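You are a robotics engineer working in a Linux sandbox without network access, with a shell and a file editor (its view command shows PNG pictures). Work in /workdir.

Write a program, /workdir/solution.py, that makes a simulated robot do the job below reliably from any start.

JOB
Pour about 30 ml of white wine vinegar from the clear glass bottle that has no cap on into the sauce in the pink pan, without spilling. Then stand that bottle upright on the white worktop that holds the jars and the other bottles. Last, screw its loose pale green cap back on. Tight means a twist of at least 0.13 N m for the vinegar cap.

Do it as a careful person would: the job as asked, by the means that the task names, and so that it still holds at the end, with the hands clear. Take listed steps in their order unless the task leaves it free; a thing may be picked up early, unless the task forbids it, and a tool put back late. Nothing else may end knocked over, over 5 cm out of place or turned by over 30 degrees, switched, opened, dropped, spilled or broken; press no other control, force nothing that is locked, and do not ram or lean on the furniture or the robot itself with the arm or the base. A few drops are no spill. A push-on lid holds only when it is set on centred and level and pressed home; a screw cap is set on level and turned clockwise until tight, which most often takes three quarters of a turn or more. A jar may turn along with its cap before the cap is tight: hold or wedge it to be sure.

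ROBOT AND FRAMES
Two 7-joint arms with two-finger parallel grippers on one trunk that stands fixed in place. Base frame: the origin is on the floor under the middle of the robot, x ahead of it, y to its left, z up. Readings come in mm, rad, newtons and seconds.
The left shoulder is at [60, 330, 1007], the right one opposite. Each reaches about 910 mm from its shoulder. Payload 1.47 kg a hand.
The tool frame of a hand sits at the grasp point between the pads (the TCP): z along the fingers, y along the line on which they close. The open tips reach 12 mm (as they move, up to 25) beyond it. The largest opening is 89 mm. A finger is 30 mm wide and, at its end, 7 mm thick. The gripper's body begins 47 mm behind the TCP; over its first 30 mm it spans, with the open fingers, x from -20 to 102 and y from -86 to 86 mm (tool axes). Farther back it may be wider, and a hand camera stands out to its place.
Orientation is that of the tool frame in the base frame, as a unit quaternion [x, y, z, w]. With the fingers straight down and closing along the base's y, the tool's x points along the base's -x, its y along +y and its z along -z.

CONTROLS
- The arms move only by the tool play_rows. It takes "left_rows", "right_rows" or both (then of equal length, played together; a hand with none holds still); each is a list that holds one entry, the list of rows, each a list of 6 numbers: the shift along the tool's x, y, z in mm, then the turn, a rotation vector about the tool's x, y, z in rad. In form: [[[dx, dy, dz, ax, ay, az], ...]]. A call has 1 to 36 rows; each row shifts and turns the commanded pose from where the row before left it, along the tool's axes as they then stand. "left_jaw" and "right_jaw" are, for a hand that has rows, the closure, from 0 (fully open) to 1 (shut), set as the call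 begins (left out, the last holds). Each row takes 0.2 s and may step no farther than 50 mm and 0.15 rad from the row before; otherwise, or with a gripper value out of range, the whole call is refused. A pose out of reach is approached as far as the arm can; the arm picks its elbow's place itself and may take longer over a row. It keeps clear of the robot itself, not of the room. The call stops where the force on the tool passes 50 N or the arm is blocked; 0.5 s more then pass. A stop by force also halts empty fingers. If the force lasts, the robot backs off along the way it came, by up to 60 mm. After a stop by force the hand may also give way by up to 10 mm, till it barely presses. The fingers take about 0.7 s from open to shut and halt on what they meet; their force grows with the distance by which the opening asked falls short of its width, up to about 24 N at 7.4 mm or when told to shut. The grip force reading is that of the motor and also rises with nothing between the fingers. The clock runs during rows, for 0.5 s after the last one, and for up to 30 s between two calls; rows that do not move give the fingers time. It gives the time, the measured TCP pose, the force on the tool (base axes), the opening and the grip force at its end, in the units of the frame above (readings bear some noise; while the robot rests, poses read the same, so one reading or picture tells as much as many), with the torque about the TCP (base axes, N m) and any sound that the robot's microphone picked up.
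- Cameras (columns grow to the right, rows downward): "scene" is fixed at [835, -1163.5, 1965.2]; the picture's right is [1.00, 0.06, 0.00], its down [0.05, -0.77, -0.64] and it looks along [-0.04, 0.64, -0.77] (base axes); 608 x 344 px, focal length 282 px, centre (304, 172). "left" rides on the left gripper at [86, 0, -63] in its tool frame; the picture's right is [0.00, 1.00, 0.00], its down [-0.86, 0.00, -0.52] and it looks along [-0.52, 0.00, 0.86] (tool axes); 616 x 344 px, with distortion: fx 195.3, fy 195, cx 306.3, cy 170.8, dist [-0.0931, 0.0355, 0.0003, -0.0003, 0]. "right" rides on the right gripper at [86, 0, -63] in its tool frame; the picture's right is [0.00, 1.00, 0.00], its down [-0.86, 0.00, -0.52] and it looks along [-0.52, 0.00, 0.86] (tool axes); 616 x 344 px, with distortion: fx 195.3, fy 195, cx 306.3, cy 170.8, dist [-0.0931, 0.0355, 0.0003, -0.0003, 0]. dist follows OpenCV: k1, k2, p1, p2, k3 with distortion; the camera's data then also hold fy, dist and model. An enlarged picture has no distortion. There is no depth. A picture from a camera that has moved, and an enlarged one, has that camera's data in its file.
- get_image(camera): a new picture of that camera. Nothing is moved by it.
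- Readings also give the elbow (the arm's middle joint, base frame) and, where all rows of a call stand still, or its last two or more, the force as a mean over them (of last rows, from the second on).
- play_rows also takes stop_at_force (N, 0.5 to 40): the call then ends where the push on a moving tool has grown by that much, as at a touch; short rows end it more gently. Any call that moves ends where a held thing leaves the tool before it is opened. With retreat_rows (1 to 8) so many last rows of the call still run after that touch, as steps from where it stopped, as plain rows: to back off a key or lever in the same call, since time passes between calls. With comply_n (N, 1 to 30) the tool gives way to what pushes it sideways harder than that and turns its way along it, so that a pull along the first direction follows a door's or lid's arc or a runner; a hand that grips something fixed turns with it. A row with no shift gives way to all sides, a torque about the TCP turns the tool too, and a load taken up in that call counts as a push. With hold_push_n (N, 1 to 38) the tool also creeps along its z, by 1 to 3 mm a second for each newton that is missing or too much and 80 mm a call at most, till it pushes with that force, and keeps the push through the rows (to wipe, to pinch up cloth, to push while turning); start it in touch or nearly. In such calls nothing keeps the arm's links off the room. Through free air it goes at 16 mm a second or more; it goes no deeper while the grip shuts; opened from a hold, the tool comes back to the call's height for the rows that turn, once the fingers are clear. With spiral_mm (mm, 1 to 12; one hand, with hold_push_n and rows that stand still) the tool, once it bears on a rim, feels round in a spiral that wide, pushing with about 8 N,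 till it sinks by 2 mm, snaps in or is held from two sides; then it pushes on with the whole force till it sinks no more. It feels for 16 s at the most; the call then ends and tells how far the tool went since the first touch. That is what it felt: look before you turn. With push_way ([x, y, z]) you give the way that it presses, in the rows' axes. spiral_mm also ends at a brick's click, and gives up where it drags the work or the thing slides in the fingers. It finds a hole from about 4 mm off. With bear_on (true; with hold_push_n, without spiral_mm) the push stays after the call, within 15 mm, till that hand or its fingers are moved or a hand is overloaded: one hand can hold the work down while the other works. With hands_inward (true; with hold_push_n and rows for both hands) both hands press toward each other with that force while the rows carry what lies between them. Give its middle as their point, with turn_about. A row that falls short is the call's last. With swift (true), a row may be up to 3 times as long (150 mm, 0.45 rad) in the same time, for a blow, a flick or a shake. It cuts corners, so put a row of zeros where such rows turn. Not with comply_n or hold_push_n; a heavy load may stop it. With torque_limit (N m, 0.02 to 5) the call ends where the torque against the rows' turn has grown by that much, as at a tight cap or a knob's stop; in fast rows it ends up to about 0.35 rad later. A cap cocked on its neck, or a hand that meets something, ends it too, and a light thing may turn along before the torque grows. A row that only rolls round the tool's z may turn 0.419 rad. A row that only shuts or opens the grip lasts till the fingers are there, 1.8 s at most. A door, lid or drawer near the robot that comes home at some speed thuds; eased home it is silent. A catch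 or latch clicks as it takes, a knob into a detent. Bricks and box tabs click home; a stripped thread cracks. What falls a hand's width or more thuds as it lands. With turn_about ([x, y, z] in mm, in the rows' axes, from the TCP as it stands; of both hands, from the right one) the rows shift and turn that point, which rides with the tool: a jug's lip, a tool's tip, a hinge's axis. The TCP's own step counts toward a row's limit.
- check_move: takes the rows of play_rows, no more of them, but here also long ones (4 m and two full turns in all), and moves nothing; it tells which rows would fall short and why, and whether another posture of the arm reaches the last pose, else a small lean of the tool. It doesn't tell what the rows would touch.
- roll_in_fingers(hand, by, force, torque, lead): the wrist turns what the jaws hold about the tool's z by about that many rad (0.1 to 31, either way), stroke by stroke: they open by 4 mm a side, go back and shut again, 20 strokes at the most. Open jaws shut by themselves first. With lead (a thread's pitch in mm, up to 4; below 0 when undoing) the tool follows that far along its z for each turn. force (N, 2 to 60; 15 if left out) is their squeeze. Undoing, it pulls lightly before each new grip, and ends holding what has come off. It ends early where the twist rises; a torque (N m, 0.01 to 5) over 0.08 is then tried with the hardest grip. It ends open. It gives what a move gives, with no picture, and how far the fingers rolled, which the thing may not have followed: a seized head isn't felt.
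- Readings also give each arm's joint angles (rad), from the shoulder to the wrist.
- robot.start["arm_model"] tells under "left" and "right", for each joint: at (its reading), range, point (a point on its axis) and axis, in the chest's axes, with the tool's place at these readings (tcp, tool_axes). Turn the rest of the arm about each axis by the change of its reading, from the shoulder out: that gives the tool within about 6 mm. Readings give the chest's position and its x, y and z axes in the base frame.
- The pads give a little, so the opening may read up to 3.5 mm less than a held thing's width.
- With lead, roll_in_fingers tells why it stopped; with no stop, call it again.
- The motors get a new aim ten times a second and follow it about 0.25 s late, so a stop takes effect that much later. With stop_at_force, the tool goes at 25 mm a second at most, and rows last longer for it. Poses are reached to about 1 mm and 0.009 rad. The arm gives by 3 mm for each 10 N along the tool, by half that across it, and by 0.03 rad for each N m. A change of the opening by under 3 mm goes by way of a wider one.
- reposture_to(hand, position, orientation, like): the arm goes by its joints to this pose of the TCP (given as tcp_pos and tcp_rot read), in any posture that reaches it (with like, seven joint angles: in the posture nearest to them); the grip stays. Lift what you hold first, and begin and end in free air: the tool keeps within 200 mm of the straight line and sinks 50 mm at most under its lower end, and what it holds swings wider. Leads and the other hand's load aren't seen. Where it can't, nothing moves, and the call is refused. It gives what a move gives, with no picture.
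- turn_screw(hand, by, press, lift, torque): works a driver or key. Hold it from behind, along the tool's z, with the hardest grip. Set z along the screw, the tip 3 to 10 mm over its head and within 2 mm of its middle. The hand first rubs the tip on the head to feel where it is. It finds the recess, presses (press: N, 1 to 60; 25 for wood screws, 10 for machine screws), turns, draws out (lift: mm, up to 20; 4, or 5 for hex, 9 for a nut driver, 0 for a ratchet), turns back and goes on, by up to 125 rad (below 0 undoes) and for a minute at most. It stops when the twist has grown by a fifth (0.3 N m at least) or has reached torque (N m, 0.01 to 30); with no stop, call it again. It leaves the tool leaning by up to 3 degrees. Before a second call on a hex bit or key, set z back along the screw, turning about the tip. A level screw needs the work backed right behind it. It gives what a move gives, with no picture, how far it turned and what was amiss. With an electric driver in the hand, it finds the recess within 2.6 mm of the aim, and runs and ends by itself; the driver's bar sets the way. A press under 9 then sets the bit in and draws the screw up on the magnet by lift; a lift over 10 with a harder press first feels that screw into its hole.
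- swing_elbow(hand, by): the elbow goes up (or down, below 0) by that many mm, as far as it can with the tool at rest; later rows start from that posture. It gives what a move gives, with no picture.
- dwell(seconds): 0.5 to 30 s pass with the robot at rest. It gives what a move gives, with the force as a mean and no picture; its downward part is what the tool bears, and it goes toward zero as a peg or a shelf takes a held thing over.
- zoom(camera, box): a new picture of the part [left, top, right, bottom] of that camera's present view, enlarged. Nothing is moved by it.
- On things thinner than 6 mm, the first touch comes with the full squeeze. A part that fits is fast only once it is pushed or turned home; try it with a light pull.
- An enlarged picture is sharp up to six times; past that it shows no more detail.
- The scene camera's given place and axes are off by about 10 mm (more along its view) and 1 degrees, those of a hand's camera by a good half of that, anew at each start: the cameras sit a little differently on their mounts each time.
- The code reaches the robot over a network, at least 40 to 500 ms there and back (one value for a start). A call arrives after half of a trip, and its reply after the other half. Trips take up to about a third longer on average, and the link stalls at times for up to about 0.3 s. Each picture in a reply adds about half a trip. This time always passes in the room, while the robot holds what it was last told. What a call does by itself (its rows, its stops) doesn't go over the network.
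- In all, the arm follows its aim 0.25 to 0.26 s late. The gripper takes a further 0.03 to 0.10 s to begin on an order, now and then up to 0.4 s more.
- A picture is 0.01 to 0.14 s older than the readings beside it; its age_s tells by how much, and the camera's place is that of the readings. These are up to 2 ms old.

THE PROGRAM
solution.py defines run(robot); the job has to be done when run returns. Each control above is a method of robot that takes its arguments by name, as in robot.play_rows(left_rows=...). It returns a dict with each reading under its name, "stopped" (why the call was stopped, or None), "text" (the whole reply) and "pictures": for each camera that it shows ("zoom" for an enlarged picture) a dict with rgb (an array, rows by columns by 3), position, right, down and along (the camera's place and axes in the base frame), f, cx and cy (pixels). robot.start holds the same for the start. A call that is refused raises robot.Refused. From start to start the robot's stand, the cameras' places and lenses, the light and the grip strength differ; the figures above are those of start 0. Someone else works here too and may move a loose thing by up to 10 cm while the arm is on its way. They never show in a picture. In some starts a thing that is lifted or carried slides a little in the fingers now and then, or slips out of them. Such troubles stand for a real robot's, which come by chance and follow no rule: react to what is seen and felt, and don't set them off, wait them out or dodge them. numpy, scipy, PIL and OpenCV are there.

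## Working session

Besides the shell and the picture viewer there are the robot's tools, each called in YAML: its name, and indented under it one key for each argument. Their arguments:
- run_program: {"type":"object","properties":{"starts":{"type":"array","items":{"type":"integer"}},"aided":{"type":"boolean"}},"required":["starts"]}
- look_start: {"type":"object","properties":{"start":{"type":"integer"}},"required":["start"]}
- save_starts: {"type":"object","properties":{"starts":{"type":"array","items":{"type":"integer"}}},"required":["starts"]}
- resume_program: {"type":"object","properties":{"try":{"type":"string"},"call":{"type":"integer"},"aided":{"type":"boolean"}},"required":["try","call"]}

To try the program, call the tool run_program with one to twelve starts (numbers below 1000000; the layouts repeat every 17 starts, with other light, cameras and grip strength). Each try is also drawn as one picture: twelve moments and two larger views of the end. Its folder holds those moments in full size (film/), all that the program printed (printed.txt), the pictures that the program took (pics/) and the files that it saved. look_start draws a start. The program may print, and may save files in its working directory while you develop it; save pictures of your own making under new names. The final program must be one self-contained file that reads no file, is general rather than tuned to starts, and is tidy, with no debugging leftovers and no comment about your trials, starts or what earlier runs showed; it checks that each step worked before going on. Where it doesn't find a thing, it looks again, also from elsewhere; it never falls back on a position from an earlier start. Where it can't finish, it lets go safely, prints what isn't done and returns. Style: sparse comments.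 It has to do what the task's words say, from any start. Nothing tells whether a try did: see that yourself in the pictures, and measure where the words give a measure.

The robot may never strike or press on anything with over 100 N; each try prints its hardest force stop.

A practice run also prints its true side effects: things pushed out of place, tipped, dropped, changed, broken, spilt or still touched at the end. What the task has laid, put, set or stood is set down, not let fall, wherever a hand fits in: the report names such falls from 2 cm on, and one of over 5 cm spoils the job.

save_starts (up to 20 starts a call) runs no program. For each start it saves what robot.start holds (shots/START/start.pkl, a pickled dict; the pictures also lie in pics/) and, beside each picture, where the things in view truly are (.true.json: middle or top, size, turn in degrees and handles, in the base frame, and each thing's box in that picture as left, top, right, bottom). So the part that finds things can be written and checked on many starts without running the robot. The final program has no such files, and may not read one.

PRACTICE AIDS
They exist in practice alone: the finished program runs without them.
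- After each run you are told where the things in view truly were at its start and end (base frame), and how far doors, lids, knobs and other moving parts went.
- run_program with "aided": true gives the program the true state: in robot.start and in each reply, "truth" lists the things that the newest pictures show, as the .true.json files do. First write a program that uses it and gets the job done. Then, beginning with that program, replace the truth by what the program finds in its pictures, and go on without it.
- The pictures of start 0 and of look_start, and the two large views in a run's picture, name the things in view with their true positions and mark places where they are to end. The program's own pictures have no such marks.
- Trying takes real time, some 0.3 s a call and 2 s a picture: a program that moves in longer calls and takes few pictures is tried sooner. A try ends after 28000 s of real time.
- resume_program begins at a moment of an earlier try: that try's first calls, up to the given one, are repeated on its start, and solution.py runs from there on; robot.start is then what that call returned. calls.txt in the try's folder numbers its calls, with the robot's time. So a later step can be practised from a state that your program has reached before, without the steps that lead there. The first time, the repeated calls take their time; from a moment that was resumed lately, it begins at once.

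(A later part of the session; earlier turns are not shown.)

run_program:
  starts: [7,11,13,15,16,18,19,20,21,22,24,26]
  aided: true

```text
start 7: the program ran to its end; ended at 265 s after 105 calls; force stops 0; side effects: none; picture: runs/014_start7/film.png
truly, at the start (base frame, mm): vinegar bottle middle [392.0, 172.0, 998.0], turned -59.0 degrees; saute pan middle [567.0, 317.0, 950.0], turned -139.0 degrees; second worktop top [788.0, -433.0, 910.0], turned -90.0 degrees; vinegar cap middle [530.0, -50.0, 918.0], turned -90.0 degrees; garlic powder lid middle [630.0, -155.0, 1002.0], turned -102.0 degrees; ground ginger lid middle [660.0, -75.0, 1016.0], turned -82.0 degrees; teaspoon measure middle [534.0, -209.0, 913.0], turned -78.0 degrees; garlic powder jar middle [630.0, -155.0, 958.0], turned -102.0 degrees; ground ginger jar middle [660.0, -75.0, 965.0], turned -82.0 degrees; measuring spoon middle [481.0, 389.0, 918.0], turned -55.0 degrees; rear right burner knob middle [371.0, 195.0, 838.0], turned to 0.0 degrees (shut 0.0, open 160.0); maple syrup cap middle [775.0, -100.0, 1088.0], turned -80.0 degrees; front right burner knob middle [371.0, 90.0, 838.0], turned to 0.0 degrees (shut 0.0, open 160.0); garlic bulb middle [630.0, -255.0, 936.0], turned -90.0 degrees; chilli paste middle [635.0, 246.0, 925.0]; tablespoon measure middle [520.0, -348.0, 914.0], turned -85.0 degrees
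truly, at the end (base frame, mm): vinegar bottle middle [493.0, -90.0, 993.0], turned -102.0 degrees; saute pan middle [567.0, 317.0, 950.0], turned -139.0 degrees; second worktop top [788.0, -433.0, 910.0], turned -90.0 degrees; vinegar cap middle [493.0, -90.0, 1071.0], turned -100.0 degrees; teaspoon measure middle [534.0, -209.0, 913.0], turned -78.0 degrees; front right burner knob middle [371.0, 90.0, 838.0], turned to 0.0 degrees (shut 0.0, open 160.0); garlic powder lid middle [630.0, -155.0, 1002.0], turned -102.0 degrees; garlic powder jar middle [630.0, -155.0, 958.0], turned -102.0 degrees; ground ginger jar middle [660.0, -75.0, 965.0], turned -82.0 degrees; ground ginger lid middle [660.0, -75.0, 1016.0], turned -82.0 degrees; garlic bulb middle [630.0, -255.0, 936.0], turned -90.0 degrees; tablespoon measure middle [520.0, -348.0, 914.0], turned -85.0 degrees; rear right burner knob middle [371.0, 195.0, 838.0], turned to 0.0 degrees (shut 0.0, open 160.0); measuring jug middle [740.0, -320.0, 982.0], turned -110.0 degrees; maple syrup bottle middle [775.0, -100.0, 1001.0], turned -80.0 degrees; fresh ginger root middle [620.0, -460.0, 924.0], turned -60.0 degrees
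truly, parts that move: rear right burner knob turns from 0 (shut) to 160 (open) degrees: 0 at the start, 0 to 0 on the way, 0 at the end; front right burner knob turns from 0 (shut) to 160 (open) degrees: 0 at the start, 0 to 0 on the way, 0 at the end; oven knob turns from 0 (shut) to 240 (open) degrees: 0 at the start, 0 to 0 on the way, 0 at the end; second top drawer slides from 0 (shut) to 475 (open) mm: 0 at the start, 0 to 0 on the way, 0 at the end
Poured about 29 ml.
Done.

start 11: the program ran to its end; ended at 230 s after 104 calls; force stops 0; side effects: none; picture: runs/014_start11/film.png
truly, at the start (base frame, mm): vinegar bottle middle [442.0, 122.0, 998.0], turned -59.0 degrees; saute pan middle [617.0, 268.0, 950.0], turned -139.0 degrees; second worktop top [838.0, -483.0, 910.0], turned -90.0 degrees; vinegar cap middle [580.0, -100.0, 918.0], turned -90.0 degrees; front right burner knob middle [421.0, 40.0, 838.0], turned to 0.0 degrees (shut 0.0, open 160.0); rear right burner knob middle [421.0, 145.0, 838.0], turned to 0.0 degrees (shut 0.0, open 160.0)
truly, at the end (base frame, mm): vinegar bottle middle [574.0, -140.0, 993.0], turned -101.0 degrees; saute pan middle [617.0, 268.0, 950.0], turned -139.0 degrees; second worktop top [838.0, -483.0, 910.0], turned -90.0 degrees; vinegar cap middle [574.0, -140.0, 1071.0], turned -88.0 degrees; teaspoon measure middle [584.0, -259.0, 913.0], turned -78.0 degrees; garlic powder jar middle [680.0, -205.0, 958.0], turned -102.0 degrees; garlic powder lid middle [680.0, -205.0, 1002.0], turned -102.0 degrees; ground ginger jar middle [710.0, -125.0, 965.0], turned -82.0 degrees; ground ginger lid middle [710.0, -125.0, 1016.0], turned -82.0 degrees; front right burner knob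 middle [421.0, 40.0, 838.0], turned to 0.0 degrees (shut 0.0, open 160.0); garlic bulb middle [680.0, -305.0, 936.0], turned -90.0 degrees; tablespoon measure middle [570.0, -398.0, 914.0], turned -85.0 degrees; rear right burner knob middle [421.0, 145.0, 838.0], turned to 0.0 degrees (shut 0.0, open 160.0); maple syrup bottle middle [825.0, -150.0, 1001.0], turned -80.0 degrees; maple syrup cap middle [825.0, -150.0, 1088.0], turned -80.0 degrees; second top drawer middle [776.0, -268.0, 788.0], slid to 0.0 (shut 0.0, open 475.0)
truly, parts that move: front right burner knob turns from 0 (shut) to 160 (open) degrees: 0 at the start, 0 to 0 on the way, 0 at the end; rear right burner knob turns from 0 (shut) to 160 (open) degrees: 0 at the start, 0 to 0 on the way, 0 at the end; oven knob turns from 0 (shut) to 240 (open) degrees: 0 at the start, 0 to 0 on the way, 0 at the end; second top drawer slides from 0 (shut) to 475 (open) mm: 0 at the start, 0 to 0 on the way, 0 at the end
Poured about 29 ml.
Done.

start 13: the program ran to its end; ended at 242 s after 105 calls; force stops 0; side effects: none; picture: runs/014_start13/film.png
truly, at the start (base frame, mm): vinegar bottle middle [442.0, 122.0, 998.0], turned -59.0 degrees; saute pan middle [617.0, 267.0, 950.0], turned -139.0 degrees; second worktop top [838.0, -483.0, 910.0], turned -90.0 degrees; vinegar cap middle [580.0, -100.0, 918.0], turned -90.0 degrees; measuring spoon middle [531.0, 339.0, 918.0], turned -55.0 degrees; rear right burner knob middle [421.0, 145.0, 838.0], turned to 0.0 degrees (shut 0.0, open 160.0); garlic powder lid middle [680.0, -205.0, 1002.0], turned -102.0 degrees; ground ginger lid middle [710.0, -125.0, 1016.0], turned -82.0 degrees; front right burner knob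 middle [421.0, 40.0, 838.0], turned to 0.0 degrees (shut 0.0, open 160.0); teaspoon measure middle [584.0, -259.0, 913.0], turned -78.0 degrees; garlic powder jar middle [680.0, -205.0, 958.0], turned -102.0 degrees; ground ginger jar middle [710.0, -125.0, 965.0], turned -82.0 degrees; chilli paste middle [685.0, 196.0, 925.0]
truly, at the end (base frame, mm): vinegar bottle middle [563.0, -138.0, 993.0], turned -100.0 degrees; saute pan middle [617.0, 267.0, 950.0], turned -139.0 degrees; second worktop top [838.0, -483.0, 910.0], turned -90.0 degrees; vinegar cap middle [563.0, -138.0, 1071.0], turned -98.0 degrees; teaspoon measure middle [584.0, -259.0, 913.0], turned -78.0 degrees; garlic powder jar middle [680.0, -205.0, 958.0], turned -102.0 degrees; garlic powder lid middle [680.0, -205.0, 1002.0], turned -102.0 degrees; front right burner knob middle [421.0, 40.0, 838.0], turned to 0.0 degrees (shut 0.0, open 160.0); ground ginger jar middle [710.0, -125.0, 965.0], turned -82.0 degrees; ground ginger lid middle [710.0, -125.0, 1016.0], turned -82.0 degrees; garlic bulb middle [680.0, -305.0, 936.0], turned -90.0 degrees; tablespoon measure middle [570.0, -398.0, 914.0], turned -85.0 degrees; rear right burner knob middle [421.0, 145.0, 838.0], turned to 0.0 degrees (shut 0.0, open 160.0); maple syrup bottle middle [825.0, -150.0, 1001.0], turned -80.0 degrees; maple syrup cap middle [825.0, -150.0, 1088.0], turned -80.0 degrees; second top drawer middle [776.0, -268.0, 788.0], slid to 0.0 (shut 0.0, open 475.0)
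truly, parts that move: rear right burner knob turns from 0 (shut) to 160 (open) degrees: 0 at the start, 0 to 0 on the way, 0 at the end; front right burner knob turns from 0 (shut) to 160 (open) degrees: 0 at the start, 0 to 0 on the way, 0 at the end; oven knob turns from 0 (shut) to 240 (open) degrees: 0 at the start, 0 to 0 on the way, 0 at the end; second top drawer slides from 0 (shut) to 475 (open) mm: 0 at the start, 0 to 0 on the way, 0 at the end
Poured about 32 ml.
Done.

start 15: the program ran to its end; ended at 246 s after 101 calls; force stops 0; side effects: none; picture: runs/014_start15/film.png
truly, at the start (base frame, mm): vinegar bottle middle [442.0, 122.0, 998.0], turned -59.0 degrees; saute pan middle [617.0, 267.0, 950.0], turned -139.0 degrees; second worktop top [838.0, -483.0, 910.0], turned -90.0 degrees; vinegar cap middle [580.0, -100.0, 918.0], turned -90.0 degrees; garlic powder lid middle [680.0, -205.0, 1002.0], turned -102.0 degrees; ground ginger lid middle [710.0, -125.0, 1016.0], turned -82.0 degrees; front right burner knob middle [421.0, 40.0, 838.0], turned to 0.0 degrees (shut 0.0, open 160.0); measuring spoon middle [531.0, 339.0, 918.0], turned -55.0 degrees; rear right burner knob middle [421.0, 145.0, 838.0], turned to 0.0 degrees (shut 0.0, open 160.0); teaspoon measure middle [584.0, -259.0, 913.0], turned -78.0 degrees; garlic powder jar middle [680.0, -205.0, 958.0], turned -102.0 degrees; ground ginger jar middle [710.0, -125.0, 965.0], turned -82.0 degrees; chilli paste middle [685.0, 196.0, 925.0]
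truly, at the end (base frame, mm): vinegar bottle middle [565.0, -137.0, 993.0], turned -101.0 degrees; saute pan middle [617.0, 267.0, 950.0], turned -139.0 degrees; second worktop top [838.0, -483.0, 910.0], turned -90.0 degrees; vinegar cap middle [565.0, -137.0, 1071.0], turned -96.0 degrees; teaspoon measure middle [584.0, -259.0, 913.0], turned -78.0 degrees; garlic powder jar middle [680.0, -205.0, 958.0], turned -102.0 degrees; garlic powder lid middle [680.0, -205.0, 1002.0], turned -102.0 degrees; front right burner knob middle [421.0, 40.0, 838.0], turned to 0.0 degrees (shut 0.0, open 160.0); ground ginger jar middle [710.0, -125.0, 965.0], turned -82.0 degrees; ground ginger lid middle [710.0, -125.0, 1016.0], turned -82.0 degrees; garlic bulb middle [680.0, -305.0, 936.0], turned -90.0 degrees; tablespoon measure middle [570.0, -398.0, 914.0], turned -85.0 degrees; rear right burner knob middle [421.0, 145.0, 838.0], turned to 0.0 degrees (shut 0.0, open 160.0); maple syrup bottle middle [825.0, -150.0, 1001.0], turned -80.0 degrees; maple syrup cap middle [825.0, -150.0, 1088.0], turned -80.0 degrees; second top drawer middle [776.0, -268.0, 788.0], slid to 0.0 (shut 0.0, open 475.0)
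truly, parts that move: front right burner knob turns from 0 (shut) to 160 (open) degrees: 0 at the start, 0 to 0 on the way, 0 at the end; rear right burner knob turns from 0 (shut) to 160 (open) degrees: 0 at the start, 0 to 0 on the way, 0 at the end; oven knob turns from 0 (shut) to 240 (open) degrees: 0 at the start, 0 to 0 on the way, 0 at the end; second top drawer slides from 0 (shut) to 475 (open) mm: 0 at the start, 0 to 0 on the way, 0 at the end
Poured about 30 ml.
Done.

start 16: the program ran to its end; ended at 231 s after 104 calls; force stops 0; side effects: none; picture: runs/014_start16/film.png
truly, at the start (base frame, mm): vinegar bottle middle [442.0, 122.0, 998.0], turned -59.0 degrees; saute pan middle [617.0, 267.0, 950.0], turned -139.0 degrees; second worktop top [838.0, -483.0, 910.0], turned -90.0 degrees; measuring spoon middle [531.0, 339.0, 918.0], turned -55.0 degrees; rear right burner knob middle [421.0, 145.0, 838.0], turned to 0.0 degrees (shut 0.0, open 160.0); front right burner knob middle [421.0, 40.0, 838.0], turned to 0.0 degrees (shut 0.0, open 160.0)
truly, at the end (base frame, mm): vinegar bottle middle [558.0, -139.0, 993.0], turned -101.0 degrees; saute pan middle [617.0, 267.0, 950.0], turned -139.0 degrees; second worktop top [838.0, -483.0, 910.0], turned -90.0 degrees; vinegar cap middle [558.0, -139.0, 1071.0], turned -96.0 degrees; teaspoon measure middle [584.0, -259.0, 913.0], turned -78.0 degrees; garlic powder lid middle [680.0, -205.0, 1002.0], turned -102.0 degrees; garlic powder jar middle [680.0, -205.0, 958.0], turned -102.0 degrees; front right burner knob middle [421.0, 40.0, 838.0], turned to 0.0 degrees (shut 0.0, open 160.0); ground ginger jar middle [710.0, -125.0, 965.0], turned -82.0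 degrees; ground ginger lid middle [710.0, -125.0, 1016.0], turned -82.0 degrees; garlic bulb middle [680.0, -305.0, 936.0], turned -90.0 degrees; tablespoon measure middle [570.0, -398.0, 914.0], turned -85.0 degrees; rear right burner knob middle [421.0, 145.0, 838.0], turned to 0.0 degrees (shut 0.0, open 160.0); maple syrup bottle middle [825.0, -150.0, 1001.0], turned -80.0 degrees; maple syrup cap middle [825.0, -150.0, 1088.0], turned -80.0 degrees; second top drawer middle [776.0, -268.0, 788.0], slid to 0.0 (shut 0.0, open 475.0)
truly, parts that move: rear right burner knob turns from 0 (shut) to 160 (open) degrees: 0 at the start, 0 to 0 on the way, 0 at the end; front right burner knob turns from 0 (shut) to 160 (open) degrees: 0 at the start, 0 to 0 on the way, 0 at the end; oven knob turns from 0 (shut) to 240 (open) degrees: 0 at the start, 0 to 0 on the way, 0 at the end; second top drawer slides from 0 (shut) to 475 (open) mm: 0 at the start, 0 to 0 on the way, 0 at the end
Poured about 30 ml.
Done.

start 18: the program ran to its end; ended at 217 s after 107 calls; force stops 0; side effects: none; picture: runs/014_start18/film.png
truly, at the start (base frame, mm): vinegar bottle middle [392.0, 172.0, 998.0], turned -59.0 degrees; saute pan middle [567.0, 317.0, 950.0], turned -139.0 degrees; second worktop top [788.0, -433.0, 910.0], turned -90.0 degrees; vinegar cap middle [530.0, -50.0, 918.0], turned -90.0 degrees; garlic powder lid middle [630.0, -155.0, 1002.0], turned -102.0 degrees; ground ginger lid middle [660.0, -75.0, 1016.0], turned -82.0 degrees; teaspoon measure middle [534.0, -209.0, 913.0], turned -78.0 degrees
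truly, at the end (base frame, mm): vinegar bottle middle [509.0, -89.0, 993.0], turned -101.0 degrees; saute pan middle [567.0, 317.0, 950.0], turned -139.0 degrees; second worktop top [788.0, -433.0, 910.0], turned -90.0 degrees; vinegar cap middle [509.0, -89.0, 1071.0], turned -100.0 degrees; teaspoon measure middle [534.0, -209.0, 913.0], turned -78.0 degrees; garlic powder jar middle [630.0, -155.0, 958.0], turned -102.0 degrees; garlic powder lid middle [630.0, -155.0, 1002.0], turned -102.0 degrees; front right burner knob middle [371.0, 90.0, 838.0], turned to 0.0 degrees (shut 0.0, open 160.0); ground ginger jar middle [660.0, -75.0, 965.0], turned -82.0 degrees; ground ginger lid middle [660.0, -75.0, 1016.0], turned -82.0 degrees; garlic bulb middle [630.0, -255.0, 936.0], turned -90.0 degrees; tablespoon measure middle [520.0, -348.0, 914.0], turned -85.0 degrees; rear right burner knob middle [371.0, 195.0, 838.0], turned to 0.0 degrees (shut 0.0, open 160.0); maple syrup bottle middle [775.0, -100.0, 1001.0], turned -80.0 degrees; maple syrup cap middle [775.0, -100.0, 1088.0], turned -80.0 degrees; measuring jug middle [740.0, -320.0, 982.0], turned -110.0 degrees
truly, parts that move: rear right burner knob turns from 0 (shut) to 160 (open) degrees: 0 at the start, 0 to 0 on the way, 0 at the end; front right burner knob turns from 0 (shut) to 160 (open) degrees: 0 at the start, 0 to 0 on the way, 0 at the end; oven knob turns from 0 (shut) to 240 (open) degrees: 0 at the start, 0 to 0 on the way, 0 at the end; second top drawer slides from 0 (shut) to 475 (open) mm: 0 at the start, 0 to 0 on the way, 0 at the end
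Poured about 31 ml.
Done.

start 19: the program ran to its end; ended at 278 s after 118 calls; force stops 0; side effects: none; picture: runs/014_start19/film.png
truly, at the start (base frame, mm): vinegar bottle middle [442.0, 122.0, 998.0], turned -59.0 degrees; saute pan middle [617.0, 267.0, 950.0], turned -139.0 degrees; second worktop top [838.0, -483.0, 910.0], turned -90.0 degrees; vinegar cap middle [580.0, -100.0, 918.0], turned -90.0 degrees; garlic powder lid middle [680.0, -205.0, 1002.0], turned -102.0 degrees; measuring spoon middle [531.0, 339.0, 918.0], turned -55.0 degrees; teaspoon measure middle [584.0, -259.0, 913.0], turned -78.0 degrees; ground ginger lid middle [710.0, -125.0, 1016.0], turned -82.0 degrees; rear right burner knob middle [421.0, 145.0, 838.0], turned to 0.0 degrees (shut 0.0, open 160.0); garlic powder jar middle [680.0, -205.0, 958.0], turned -102.0 degrees; front right burner knob middle [421.0, 40.0, 838.0], turned to 0.0 degrees (shut 0.0, open 160.0); ground ginger jar middle [710.0, -125.0, 965.0], turned -82.0 degrees
truly, at the end (base frame, mm): vinegar bottle middle [569.0, -139.0, 993.0], turned -100.0 degrees; saute pan middle [617.0, 267.0, 950.0], turned -139.0 degrees; second worktop top [838.0, -483.0, 910.0], turned -90.0 degrees; vinegar cap middle [569.0, -139.0, 1071.0], turned -90.0 degrees; teaspoon measure middle [584.0, -259.0, 913.0], turned -78.0 degrees; garlic powder lid middle [680.0, -205.0, 1002.0], turned -102.0 degrees; garlic powder jar middle [680.0, -205.0, 958.0], turned -102.0 degrees; ground ginger jar middle [710.0, -125.0, 965.0], turned -82.0 degrees; ground ginger lid middle [710.0, -125.0, 1016.0], turned -82.0 degrees; front right burner knob middle [421.0, 40.0, 838.0], turned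 to 0.0 degrees (shut 0.0, open 160.0); garlic bulb middle [680.0, -305.0, 936.0], turned -90.0 degrees; tablespoon measure middle [570.0, -398.0, 914.0], turned -85.0 degrees; rear right burner knob middle [421.0, 145.0, 838.0], turned to 0.0 degrees (shut 0.0, open 160.0); maple syrup bottle middle [825.0, -150.0, 1001.0], turned -80.0 degrees; maple syrup cap middle [825.0, -150.0, 1088.0], turned -80.0 degrees; second top drawer middle [776.0, -268.0, 788.0], slid to 0.0 (shut 0.0, open 475.0)
truly, parts that move: rear right burner knob turns from 0 (shut) to 160 (open) degrees: 0 at the start, 0 to 0 on the way, 0 at the end; front right burner knob turns from 0 (shut) to 160 (open) degrees: 0 at the start, 0 to 0 on the way, 0 at the end; oven knob turns from 0 (shut) to 240 (open) degrees: 0 at the start, 0 to 0 on the way, 0 at the end; second top drawer slides from 0 (shut) to 475 (open) mm: 0 at the start, 0 to 0 on the way, 0 at the end
Setback: the bottle has slipped
Poured about 27 ml.
Done.

start 20: the program ran to its end; ended at 230 s after 100 calls; force stops 0; side effects: none; picture: runs/014_start20/film.png
truly, at the start (base frame, mm): vinegar bottle middle [442.0, 172.0, 998.0], turned -59.0 degrees; saute pan middle [617.0, 317.0, 950.0], turned -139.0 degrees; second worktop top [838.0, -433.0, 910.0], turned -90.0 degrees; vinegar cap middle [580.0, -50.0, 918.0], turned -90.0 degrees
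truly, at the end (base frame, mm): vinegar bottle middle [572.0, -90.0, 993.0], turned -101.0 degrees; saute pan middle [617.0, 317.0, 950.0], turned -139.0 degrees; second worktop top [838.0, -433.0, 910.0], turned -90.0 degrees; vinegar cap middle [572.0, -90.0, 1071.0], turned -83.0 degrees; teaspoon measure middle [584.0, -209.0, 913.0], turned -78.0 degrees; garlic powder jar middle [680.0, -155.0, 958.0], turned -102.0 degrees; garlic powder lid middle [680.0, -155.0, 1002.0], turned -102.0 degrees; ground ginger jar middle [710.0, -75.0, 965.0], turned -82.0 degrees; ground ginger lid middle [710.0, -75.0, 1016.0], turned -82.0 degrees; front right burner knob middle [421.0, 90.0, 838.0], turned to 0.0 degrees (shut 0.0, open 160.0); garlic bulb middle [680.0, -255.0, 936.0], turned -90.0 degrees; tablespoon measure middle [570.0, -348.0, 914.0], turned -85.0 degrees; rear right burner knob middle [421.0, 195.0, 838.0], turned to 0.0 degrees (shut 0.0, open 160.0); maple syrup bottle middle [825.0, -100.0, 1001.0], turned -80.0 degrees; maple syrup cap middle [825.0, -100.0, 1088.0], turned -80.0 degrees; second top drawer middle [776.0, -218.0, 788.0], slid to 0.0 (shut 0.0, open 475.0)
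truly, parts that move: rear right burner knob turns from 0 (shut) to 160 (open) degrees: 0 at the start, 0 to 0 on the way, 0 at the end; front right burner knob turns from 0 (shut) to 160 (open) degrees: 0 at the start, 0 to 0 on the way, 0 at the end; oven knob turns from 0 (shut) to 240 (open) degrees: 0 at the start, 0 to 0 on the way, 0 at the end; second top drawer slides from 0 (shut) to 475 (open) mm: 0 at the start, 0 to 0 on the way, 0 at the end
Poured about 28 ml.
Done.

start 21: the program ran to its end; ended at 219 s after 104 calls; force stops 0; side effects: none; picture: runs/014_start21/film.png
truly, at the start (base frame, mm): vinegar bottle middle [392.0, 172.0, 998.0], turned -59.0 degrees; saute pan middle [567.0, 317.0, 950.0], turned -139.0 degrees; second worktop top [788.0, -433.0, 910.0], turned -90.0 degrees; vinegar cap middle [530.0, -50.0, 918.0], turned -90.0 degrees; garlic powder lid middle [630.0, -155.0, 1002.0], turned -102.0 degrees; ground ginger lid middle [660.0, -75.0, 1016.0], turned -82.0 degrees; teaspoon measure middle [534.0, -209.0, 913.0], turned -78.0 degrees; garlic powder jar middle [630.0, -155.0, 958.0], turned -102.0 degrees; ground ginger jar middle [660.0, -75.0, 965.0], turned -82.0 degrees; measuring spoon middle [481.0, 389.0, 918.0], turned -55.0 degrees; garlic bulb middle [630.0, -255.0, 936.0], turned -90.0 degrees; front right burner knob middle [371.0, 90.0, 838.0], turned to 0.0 degrees (shut 0.0, open 160.0); rear right burner knob middle [371.0, 195.0, 838.0], turned to 0.0 degrees (shut 0.0, open 160.0); maple syrup cap middle [775.0, -100.0, 1088.0], turned -80.0 degrees; tablespoon measure middle [520.0, -348.0, 914.0], turned -85.0 degrees; chilli paste middle [635.0, 246.0, 925.0]
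truly, at the end (base frame, mm): vinegar bottle middle [507.0, -90.0, 993.0], turned -101.0 degrees; saute pan middle [567.0, 317.0, 950.0], turned -139.0 degrees; second worktop top [788.0, -433.0, 910.0], turned -90.0 degrees; vinegar cap middle [507.0, -90.0, 1071.0], turned -100.0 degrees; teaspoon measure middle [534.0, -209.0, 913.0], turned -78.0 degrees; garlic powder jar middle [630.0, -155.0, 958.0], turned -102.0 degrees; garlic powder lid middle [630.0, -155.0, 1002.0], turned -102.0 degrees; front right burner knob middle [371.0, 90.0, 838.0], turned to 0.0 degrees (shut 0.0, open 160.0); ground ginger jar middle [660.0, -75.0, 965.0], turned -82.0 degrees; ground ginger lid middle [660.0, -75.0, 1016.0], turned -82.0 degrees; garlic bulb middle [630.0, -255.0, 936.0], turned -90.0 degrees; tablespoon measure middle [520.0, -348.0, 914.0], turned -85.0 degrees; rear right burner knob middle [371.0, 195.0, 838.0], turned to 0.0 degrees (shut 0.0, open 160.0); maple syrup bottle middle [775.0, -100.0, 1001.0], turned -80.0 degrees; measuring jug middle [740.0, -320.0, 982.0], turned -110.0 degrees; maple syrup cap middle [775.0, -100.0, 1088.0], turned -80.0 degrees
truly, parts that move: front right burner knob turns from 0 (shut) to 160 (open) degrees: 0 at the start, 0 to 0 on the way, 0 at the end; rear right burner knob turns from 0 (shut) to 160 (open) degrees: 0 at the start, 0 to 0 on the way, 0 at the end; oven knob turns from 0 (shut) to 240 (open) degrees: 0 at the start, 0 to 0 on the way, 0 at the end; second top drawer slides from 0 (shut) to 475 (open) mm: 0 at the start, 0 to 0 on the way, 0 at the end
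Poured about 29 ml.
Done.

start 22: the program ran to its end; ended at 270 s after 105 calls; force stops 0; side effects: none; picture: runs/014_start22/film.png
truly, at the start (base frame, mm): vinegar bottle middle [442.0, 122.0, 998.0], turned -59.0 degrees; saute pan middle [617.0, 268.0, 950.0], turned -139.0 degrees; second worktop top [838.0, -483.0, 910.0], turned -90.0 degrees; vinegar cap middle [580.0, -100.0, 918.0], turned -90.0 degrees
truly, at the end (base frame, mm): vinegar bottle middle [564.0, -137.0, 993.0], turned -101.0 degrees; saute pan middle [617.0, 268.0, 950.0], turned -139.0 degrees; second worktop top [838.0, -483.0, 910.0], turned -90.0 degrees; vinegar cap middle [564.0, -137.0, 1071.0], turned -86.0 degrees; teaspoon measure middle [584.0, -259.0, 913.0], turned -78.0 degrees; garlic powder jar middle [680.0, -205.0, 958.0], turned -102.0 degrees; garlic powder lid middle [680.0, -205.0, 1002.0], turned -102.0 degrees; front right burner knob middle [421.0, 40.0, 838.0], turned to 0.0 degrees (shut 0.0, open 160.0); ground ginger jar middle [710.0, -125.0, 965.0], turned -82.0 degrees; ground ginger lid middle [710.0, -125.0, 1016.0], turned -82.0 degrees; garlic bulb middle [680.0, -305.0, 936.0], turned -90.0 degrees; tablespoon measure middle [570.0, -398.0, 914.0], turned -85.0 degrees; rear right burner knob middle [421.0, 145.0, 838.0], turned to 0.0 degrees (shut 0.0, open 160.0); maple syrup bottle middle [825.0, -150.0, 1001.0], turned -80.0 degrees; maple syrup cap middle [825.0, -150.0, 1088.0], turned -80.0 degrees; second top drawer middle [776.0, -268.0, 788.0], slid to 0.0 (shut 0.0, open 475.0)
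truly, parts that move: front right burner knob turns from 0 (shut) to 160 (open) degrees: 0 at the start, 0 to 0 on the way, 0 at the end; rear right burner knob turns from 0 (shut) to 160 (open) degrees: 0 at the start, 0 to 0 on the way, 0 at the end; oven knob turns from 0 (shut) to 240 (open) degrees: 0 at the start, 0 to 0 on the way, 0 at the end; second top drawer slides from 0 (shut) to 475 (open) mm: 0 at the start, 0 to 0 on the way, 0 at the end
Poured about 32 ml.
Done.

start 24: the program ran to its end; ended at 262 s after 104 calls; force stops 0; side effects: none; picture: runs/014_start24/film.png
truly, at the start (base frame, mm): vinegar bottle middle [392.0, 172.0, 998.0], turned -59.0 degrees; saute pan middle [567.0, 318.0, 950.0], turned -139.0 degrees; second worktop top [788.0, -433.0, 910.0], turned -90.0 degrees; vinegar cap middle [530.0, -50.0, 918.0], turned -90.0 degrees; garlic powder lid middle [630.0, -155.0, 1002.0], turned -102.0 degrees; ground ginger lid middle [660.0, -75.0, 1016.0], turned -82.0 degrees; teaspoon measure middle [534.0, -209.0, 913.0], turned -78.0 degrees; garlic powder jar middle [630.0, -155.0, 958.0], turned -102.0 degrees; ground ginger jar middle [660.0, -75.0, 965.0], turned -82.0 degrees; measuring spoon middle [481.0, 389.0, 918.0], turned -55.0 degrees; garlic bulb middle [630.0, -255.0, 936.0], turned -90.0 degrees; rear right burner knob middle [371.0, 195.0, 838.0], turned to 0.0 degrees (shut 0.0, open 160.0); front right burner knob middle [371.0, 90.0, 838.0], turned to 0.0 degrees (shut 0.0, open 160.0); tablespoon measure middle [520.0, -348.0, 914.0], turned -85.0 degrees; maple syrup cap middle [775.0, -100.0, 1088.0], turned -80.0 degrees; chilli paste middle [635.0, 246.0, 925.0]
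truly, at the end (base frame, mm): vinegar bottle middle [520.0, -88.0, 993.0], turned -101.0 degrees; saute pan middle [567.0, 318.0, 950.0], turned -139.0 degrees; second worktop top [788.0, -433.0, 910.0], turned -90.0 degrees; vinegar cap middle [520.0, -88.0, 1071.0], turned -101.0 degrees; teaspoon measure middle [534.0, -209.0, 913.0], turned -78.0 degrees; garlic powder jar middle [630.0, -155.0, 958.0], turned -102.0 degrees; garlic powder lid middle [630.0, -155.0, 1002.0], turned -102.0 degrees; ground ginger jar middle [660.0, -75.0, 965.0], turned -82.0 degrees; front right burner knob middle [371.0, 90.0, 838.0], turned to 0.0 degrees (shut 0.0, open 160.0); ground ginger lid middle [660.0, -75.0, 1016.0], turned -82.0 degrees; garlic bulb middle [630.0, -255.0, 936.0], turned -90.0 degrees; tablespoon measure middle [520.0, -348.0, 914.0], turned -85.0 degrees; rear right burner knob middle [371.0, 195.0, 838.0], turned to 0.0 degrees (shut 0.0, open 160.0); maple syrup bottle middle [775.0, -100.0, 1001.0], turned -80.0 degrees; maple syrup cap middle [775.0, -100.0, 1088.0], turned -80.0 degrees; measuring jug middle [740.0, -320.0, 982.0], turned -110.0 degrees
truly, parts that move: rear right burner knob turns from 0 (shut) to 160 (open) degrees: 0 at the start, 0 to 0 on the way, 0 at the end; front right burner knob turns from 0 (shut) to 160 (open) degrees: 0 at the start, 0 to 0 on the way, 0 at the end; oven knob turns from 0 (shut) to 240 (open) degrees: 0 at the start, 0 to 0 on the way, 0 at the end; second top drawer slides from 0 (shut) to 475 (open) mm: 0 at the start, 0 to 0 on the way, 0 at the end
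Poured about 30 ml.
Done.

start 26: the program ran to its end; ended at 243 s after 103 calls; force stops 0; side effects: none; picture: runs/014_start26/film.png
truly, at the start (base frame, mm): vinegar bottle middle [442.0, 172.0, 998.0], turned -59.0 degrees; saute pan middle [617.0, 317.0, 950.0], turned -139.0 degrees; second worktop top [838.0, -433.0, 910.0], turned -90.0 degrees; vinegar cap middle [580.0, -50.0, 918.0], turned -90.0 degrees; garlic powder lid middle [680.0, -155.0, 1002.0], turned -102.0 degrees; ground ginger lid middle [710.0, -75.0, 1016.0], turned -82.0 degrees; teaspoon measure middle [584.0, -209.0, 913.0], turned -78.0 degrees; garlic powder jar middle [680.0, -155.0, 958.0], turned -102.0 degrees; ground ginger jar middle [710.0, -75.0, 965.0], turned -82.0 degrees; front right burner knob middle [421.0, 90.0, 838.0], turned to 0.0 degrees (shut 0.0, open 160.0)
truly, at the end (base frame, mm): vinegar bottle middle [559.0, -91.0, 993.0], turned -100.0 degrees; saute pan middle [617.0, 317.0, 950.0], turned -139.0 degrees; second worktop top [838.0, -433.0, 910.0], turned -90.0 degrees; vinegar cap middle [559.0, -91.0, 1071.0], turned -89.0 degrees; teaspoon measure middle [584.0, -209.0, 913.0], turned -78.0 degrees; garlic powder jar middle [680.0, -155.0, 958.0], turned -102.0 degrees; garlic powder lid middle [680.0, -155.0, 1002.0], turned -102.0 degrees; front right burner knob middle [421.0, 90.0, 838.0], turned to 0.0 degrees (shut 0.0, open 160.0); ground ginger jar middle [710.0, -75.0, 965.0], turned -82.0 degrees; ground ginger lid middle [710.0, -75.0, 1016.0], turned -82.0 degrees; garlic bulb middle [680.0, -255.0, 936.0], turned -90.0 degrees; tablespoon measure middle [570.0, -348.0, 914.0], turned -85.0 degrees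; rear right burner knob middle [421.0, 195.0, 838.0], turned to 0.0 degrees (shut 0.0, open 160.0); maple syrup bottle middle [825.0, -100.0, 1001.0], turned -80.0 degrees; maple syrup cap middle [825.0, -100.0, 1088.0], turned -80.0 degrees; second top drawer middle [776.0, -218.0, 788.0], slid to 0.0 (shut 0.0, open 475.0)
truly, parts that move: front right burner knob turns from 0 (shut) to 160 (open) degrees: 0 at the start, 0 to 0 on the way, 0 at the end; rear right burner knob turns from 0 (shut) to 160 (open) degrees: 0 at the start, 0 to 0 on the way, 0 at the end; oven knob turns from 0 (shut) to 240 (open) degrees: 0 at the start, 0 to 0 on the way, 0 at the end; second top drawer slides from 0 (shut) to 475 (open) mm: 0 at the start, 0 to 0 on the way, 0 at the end
Poured about 32 ml.
Done.
```

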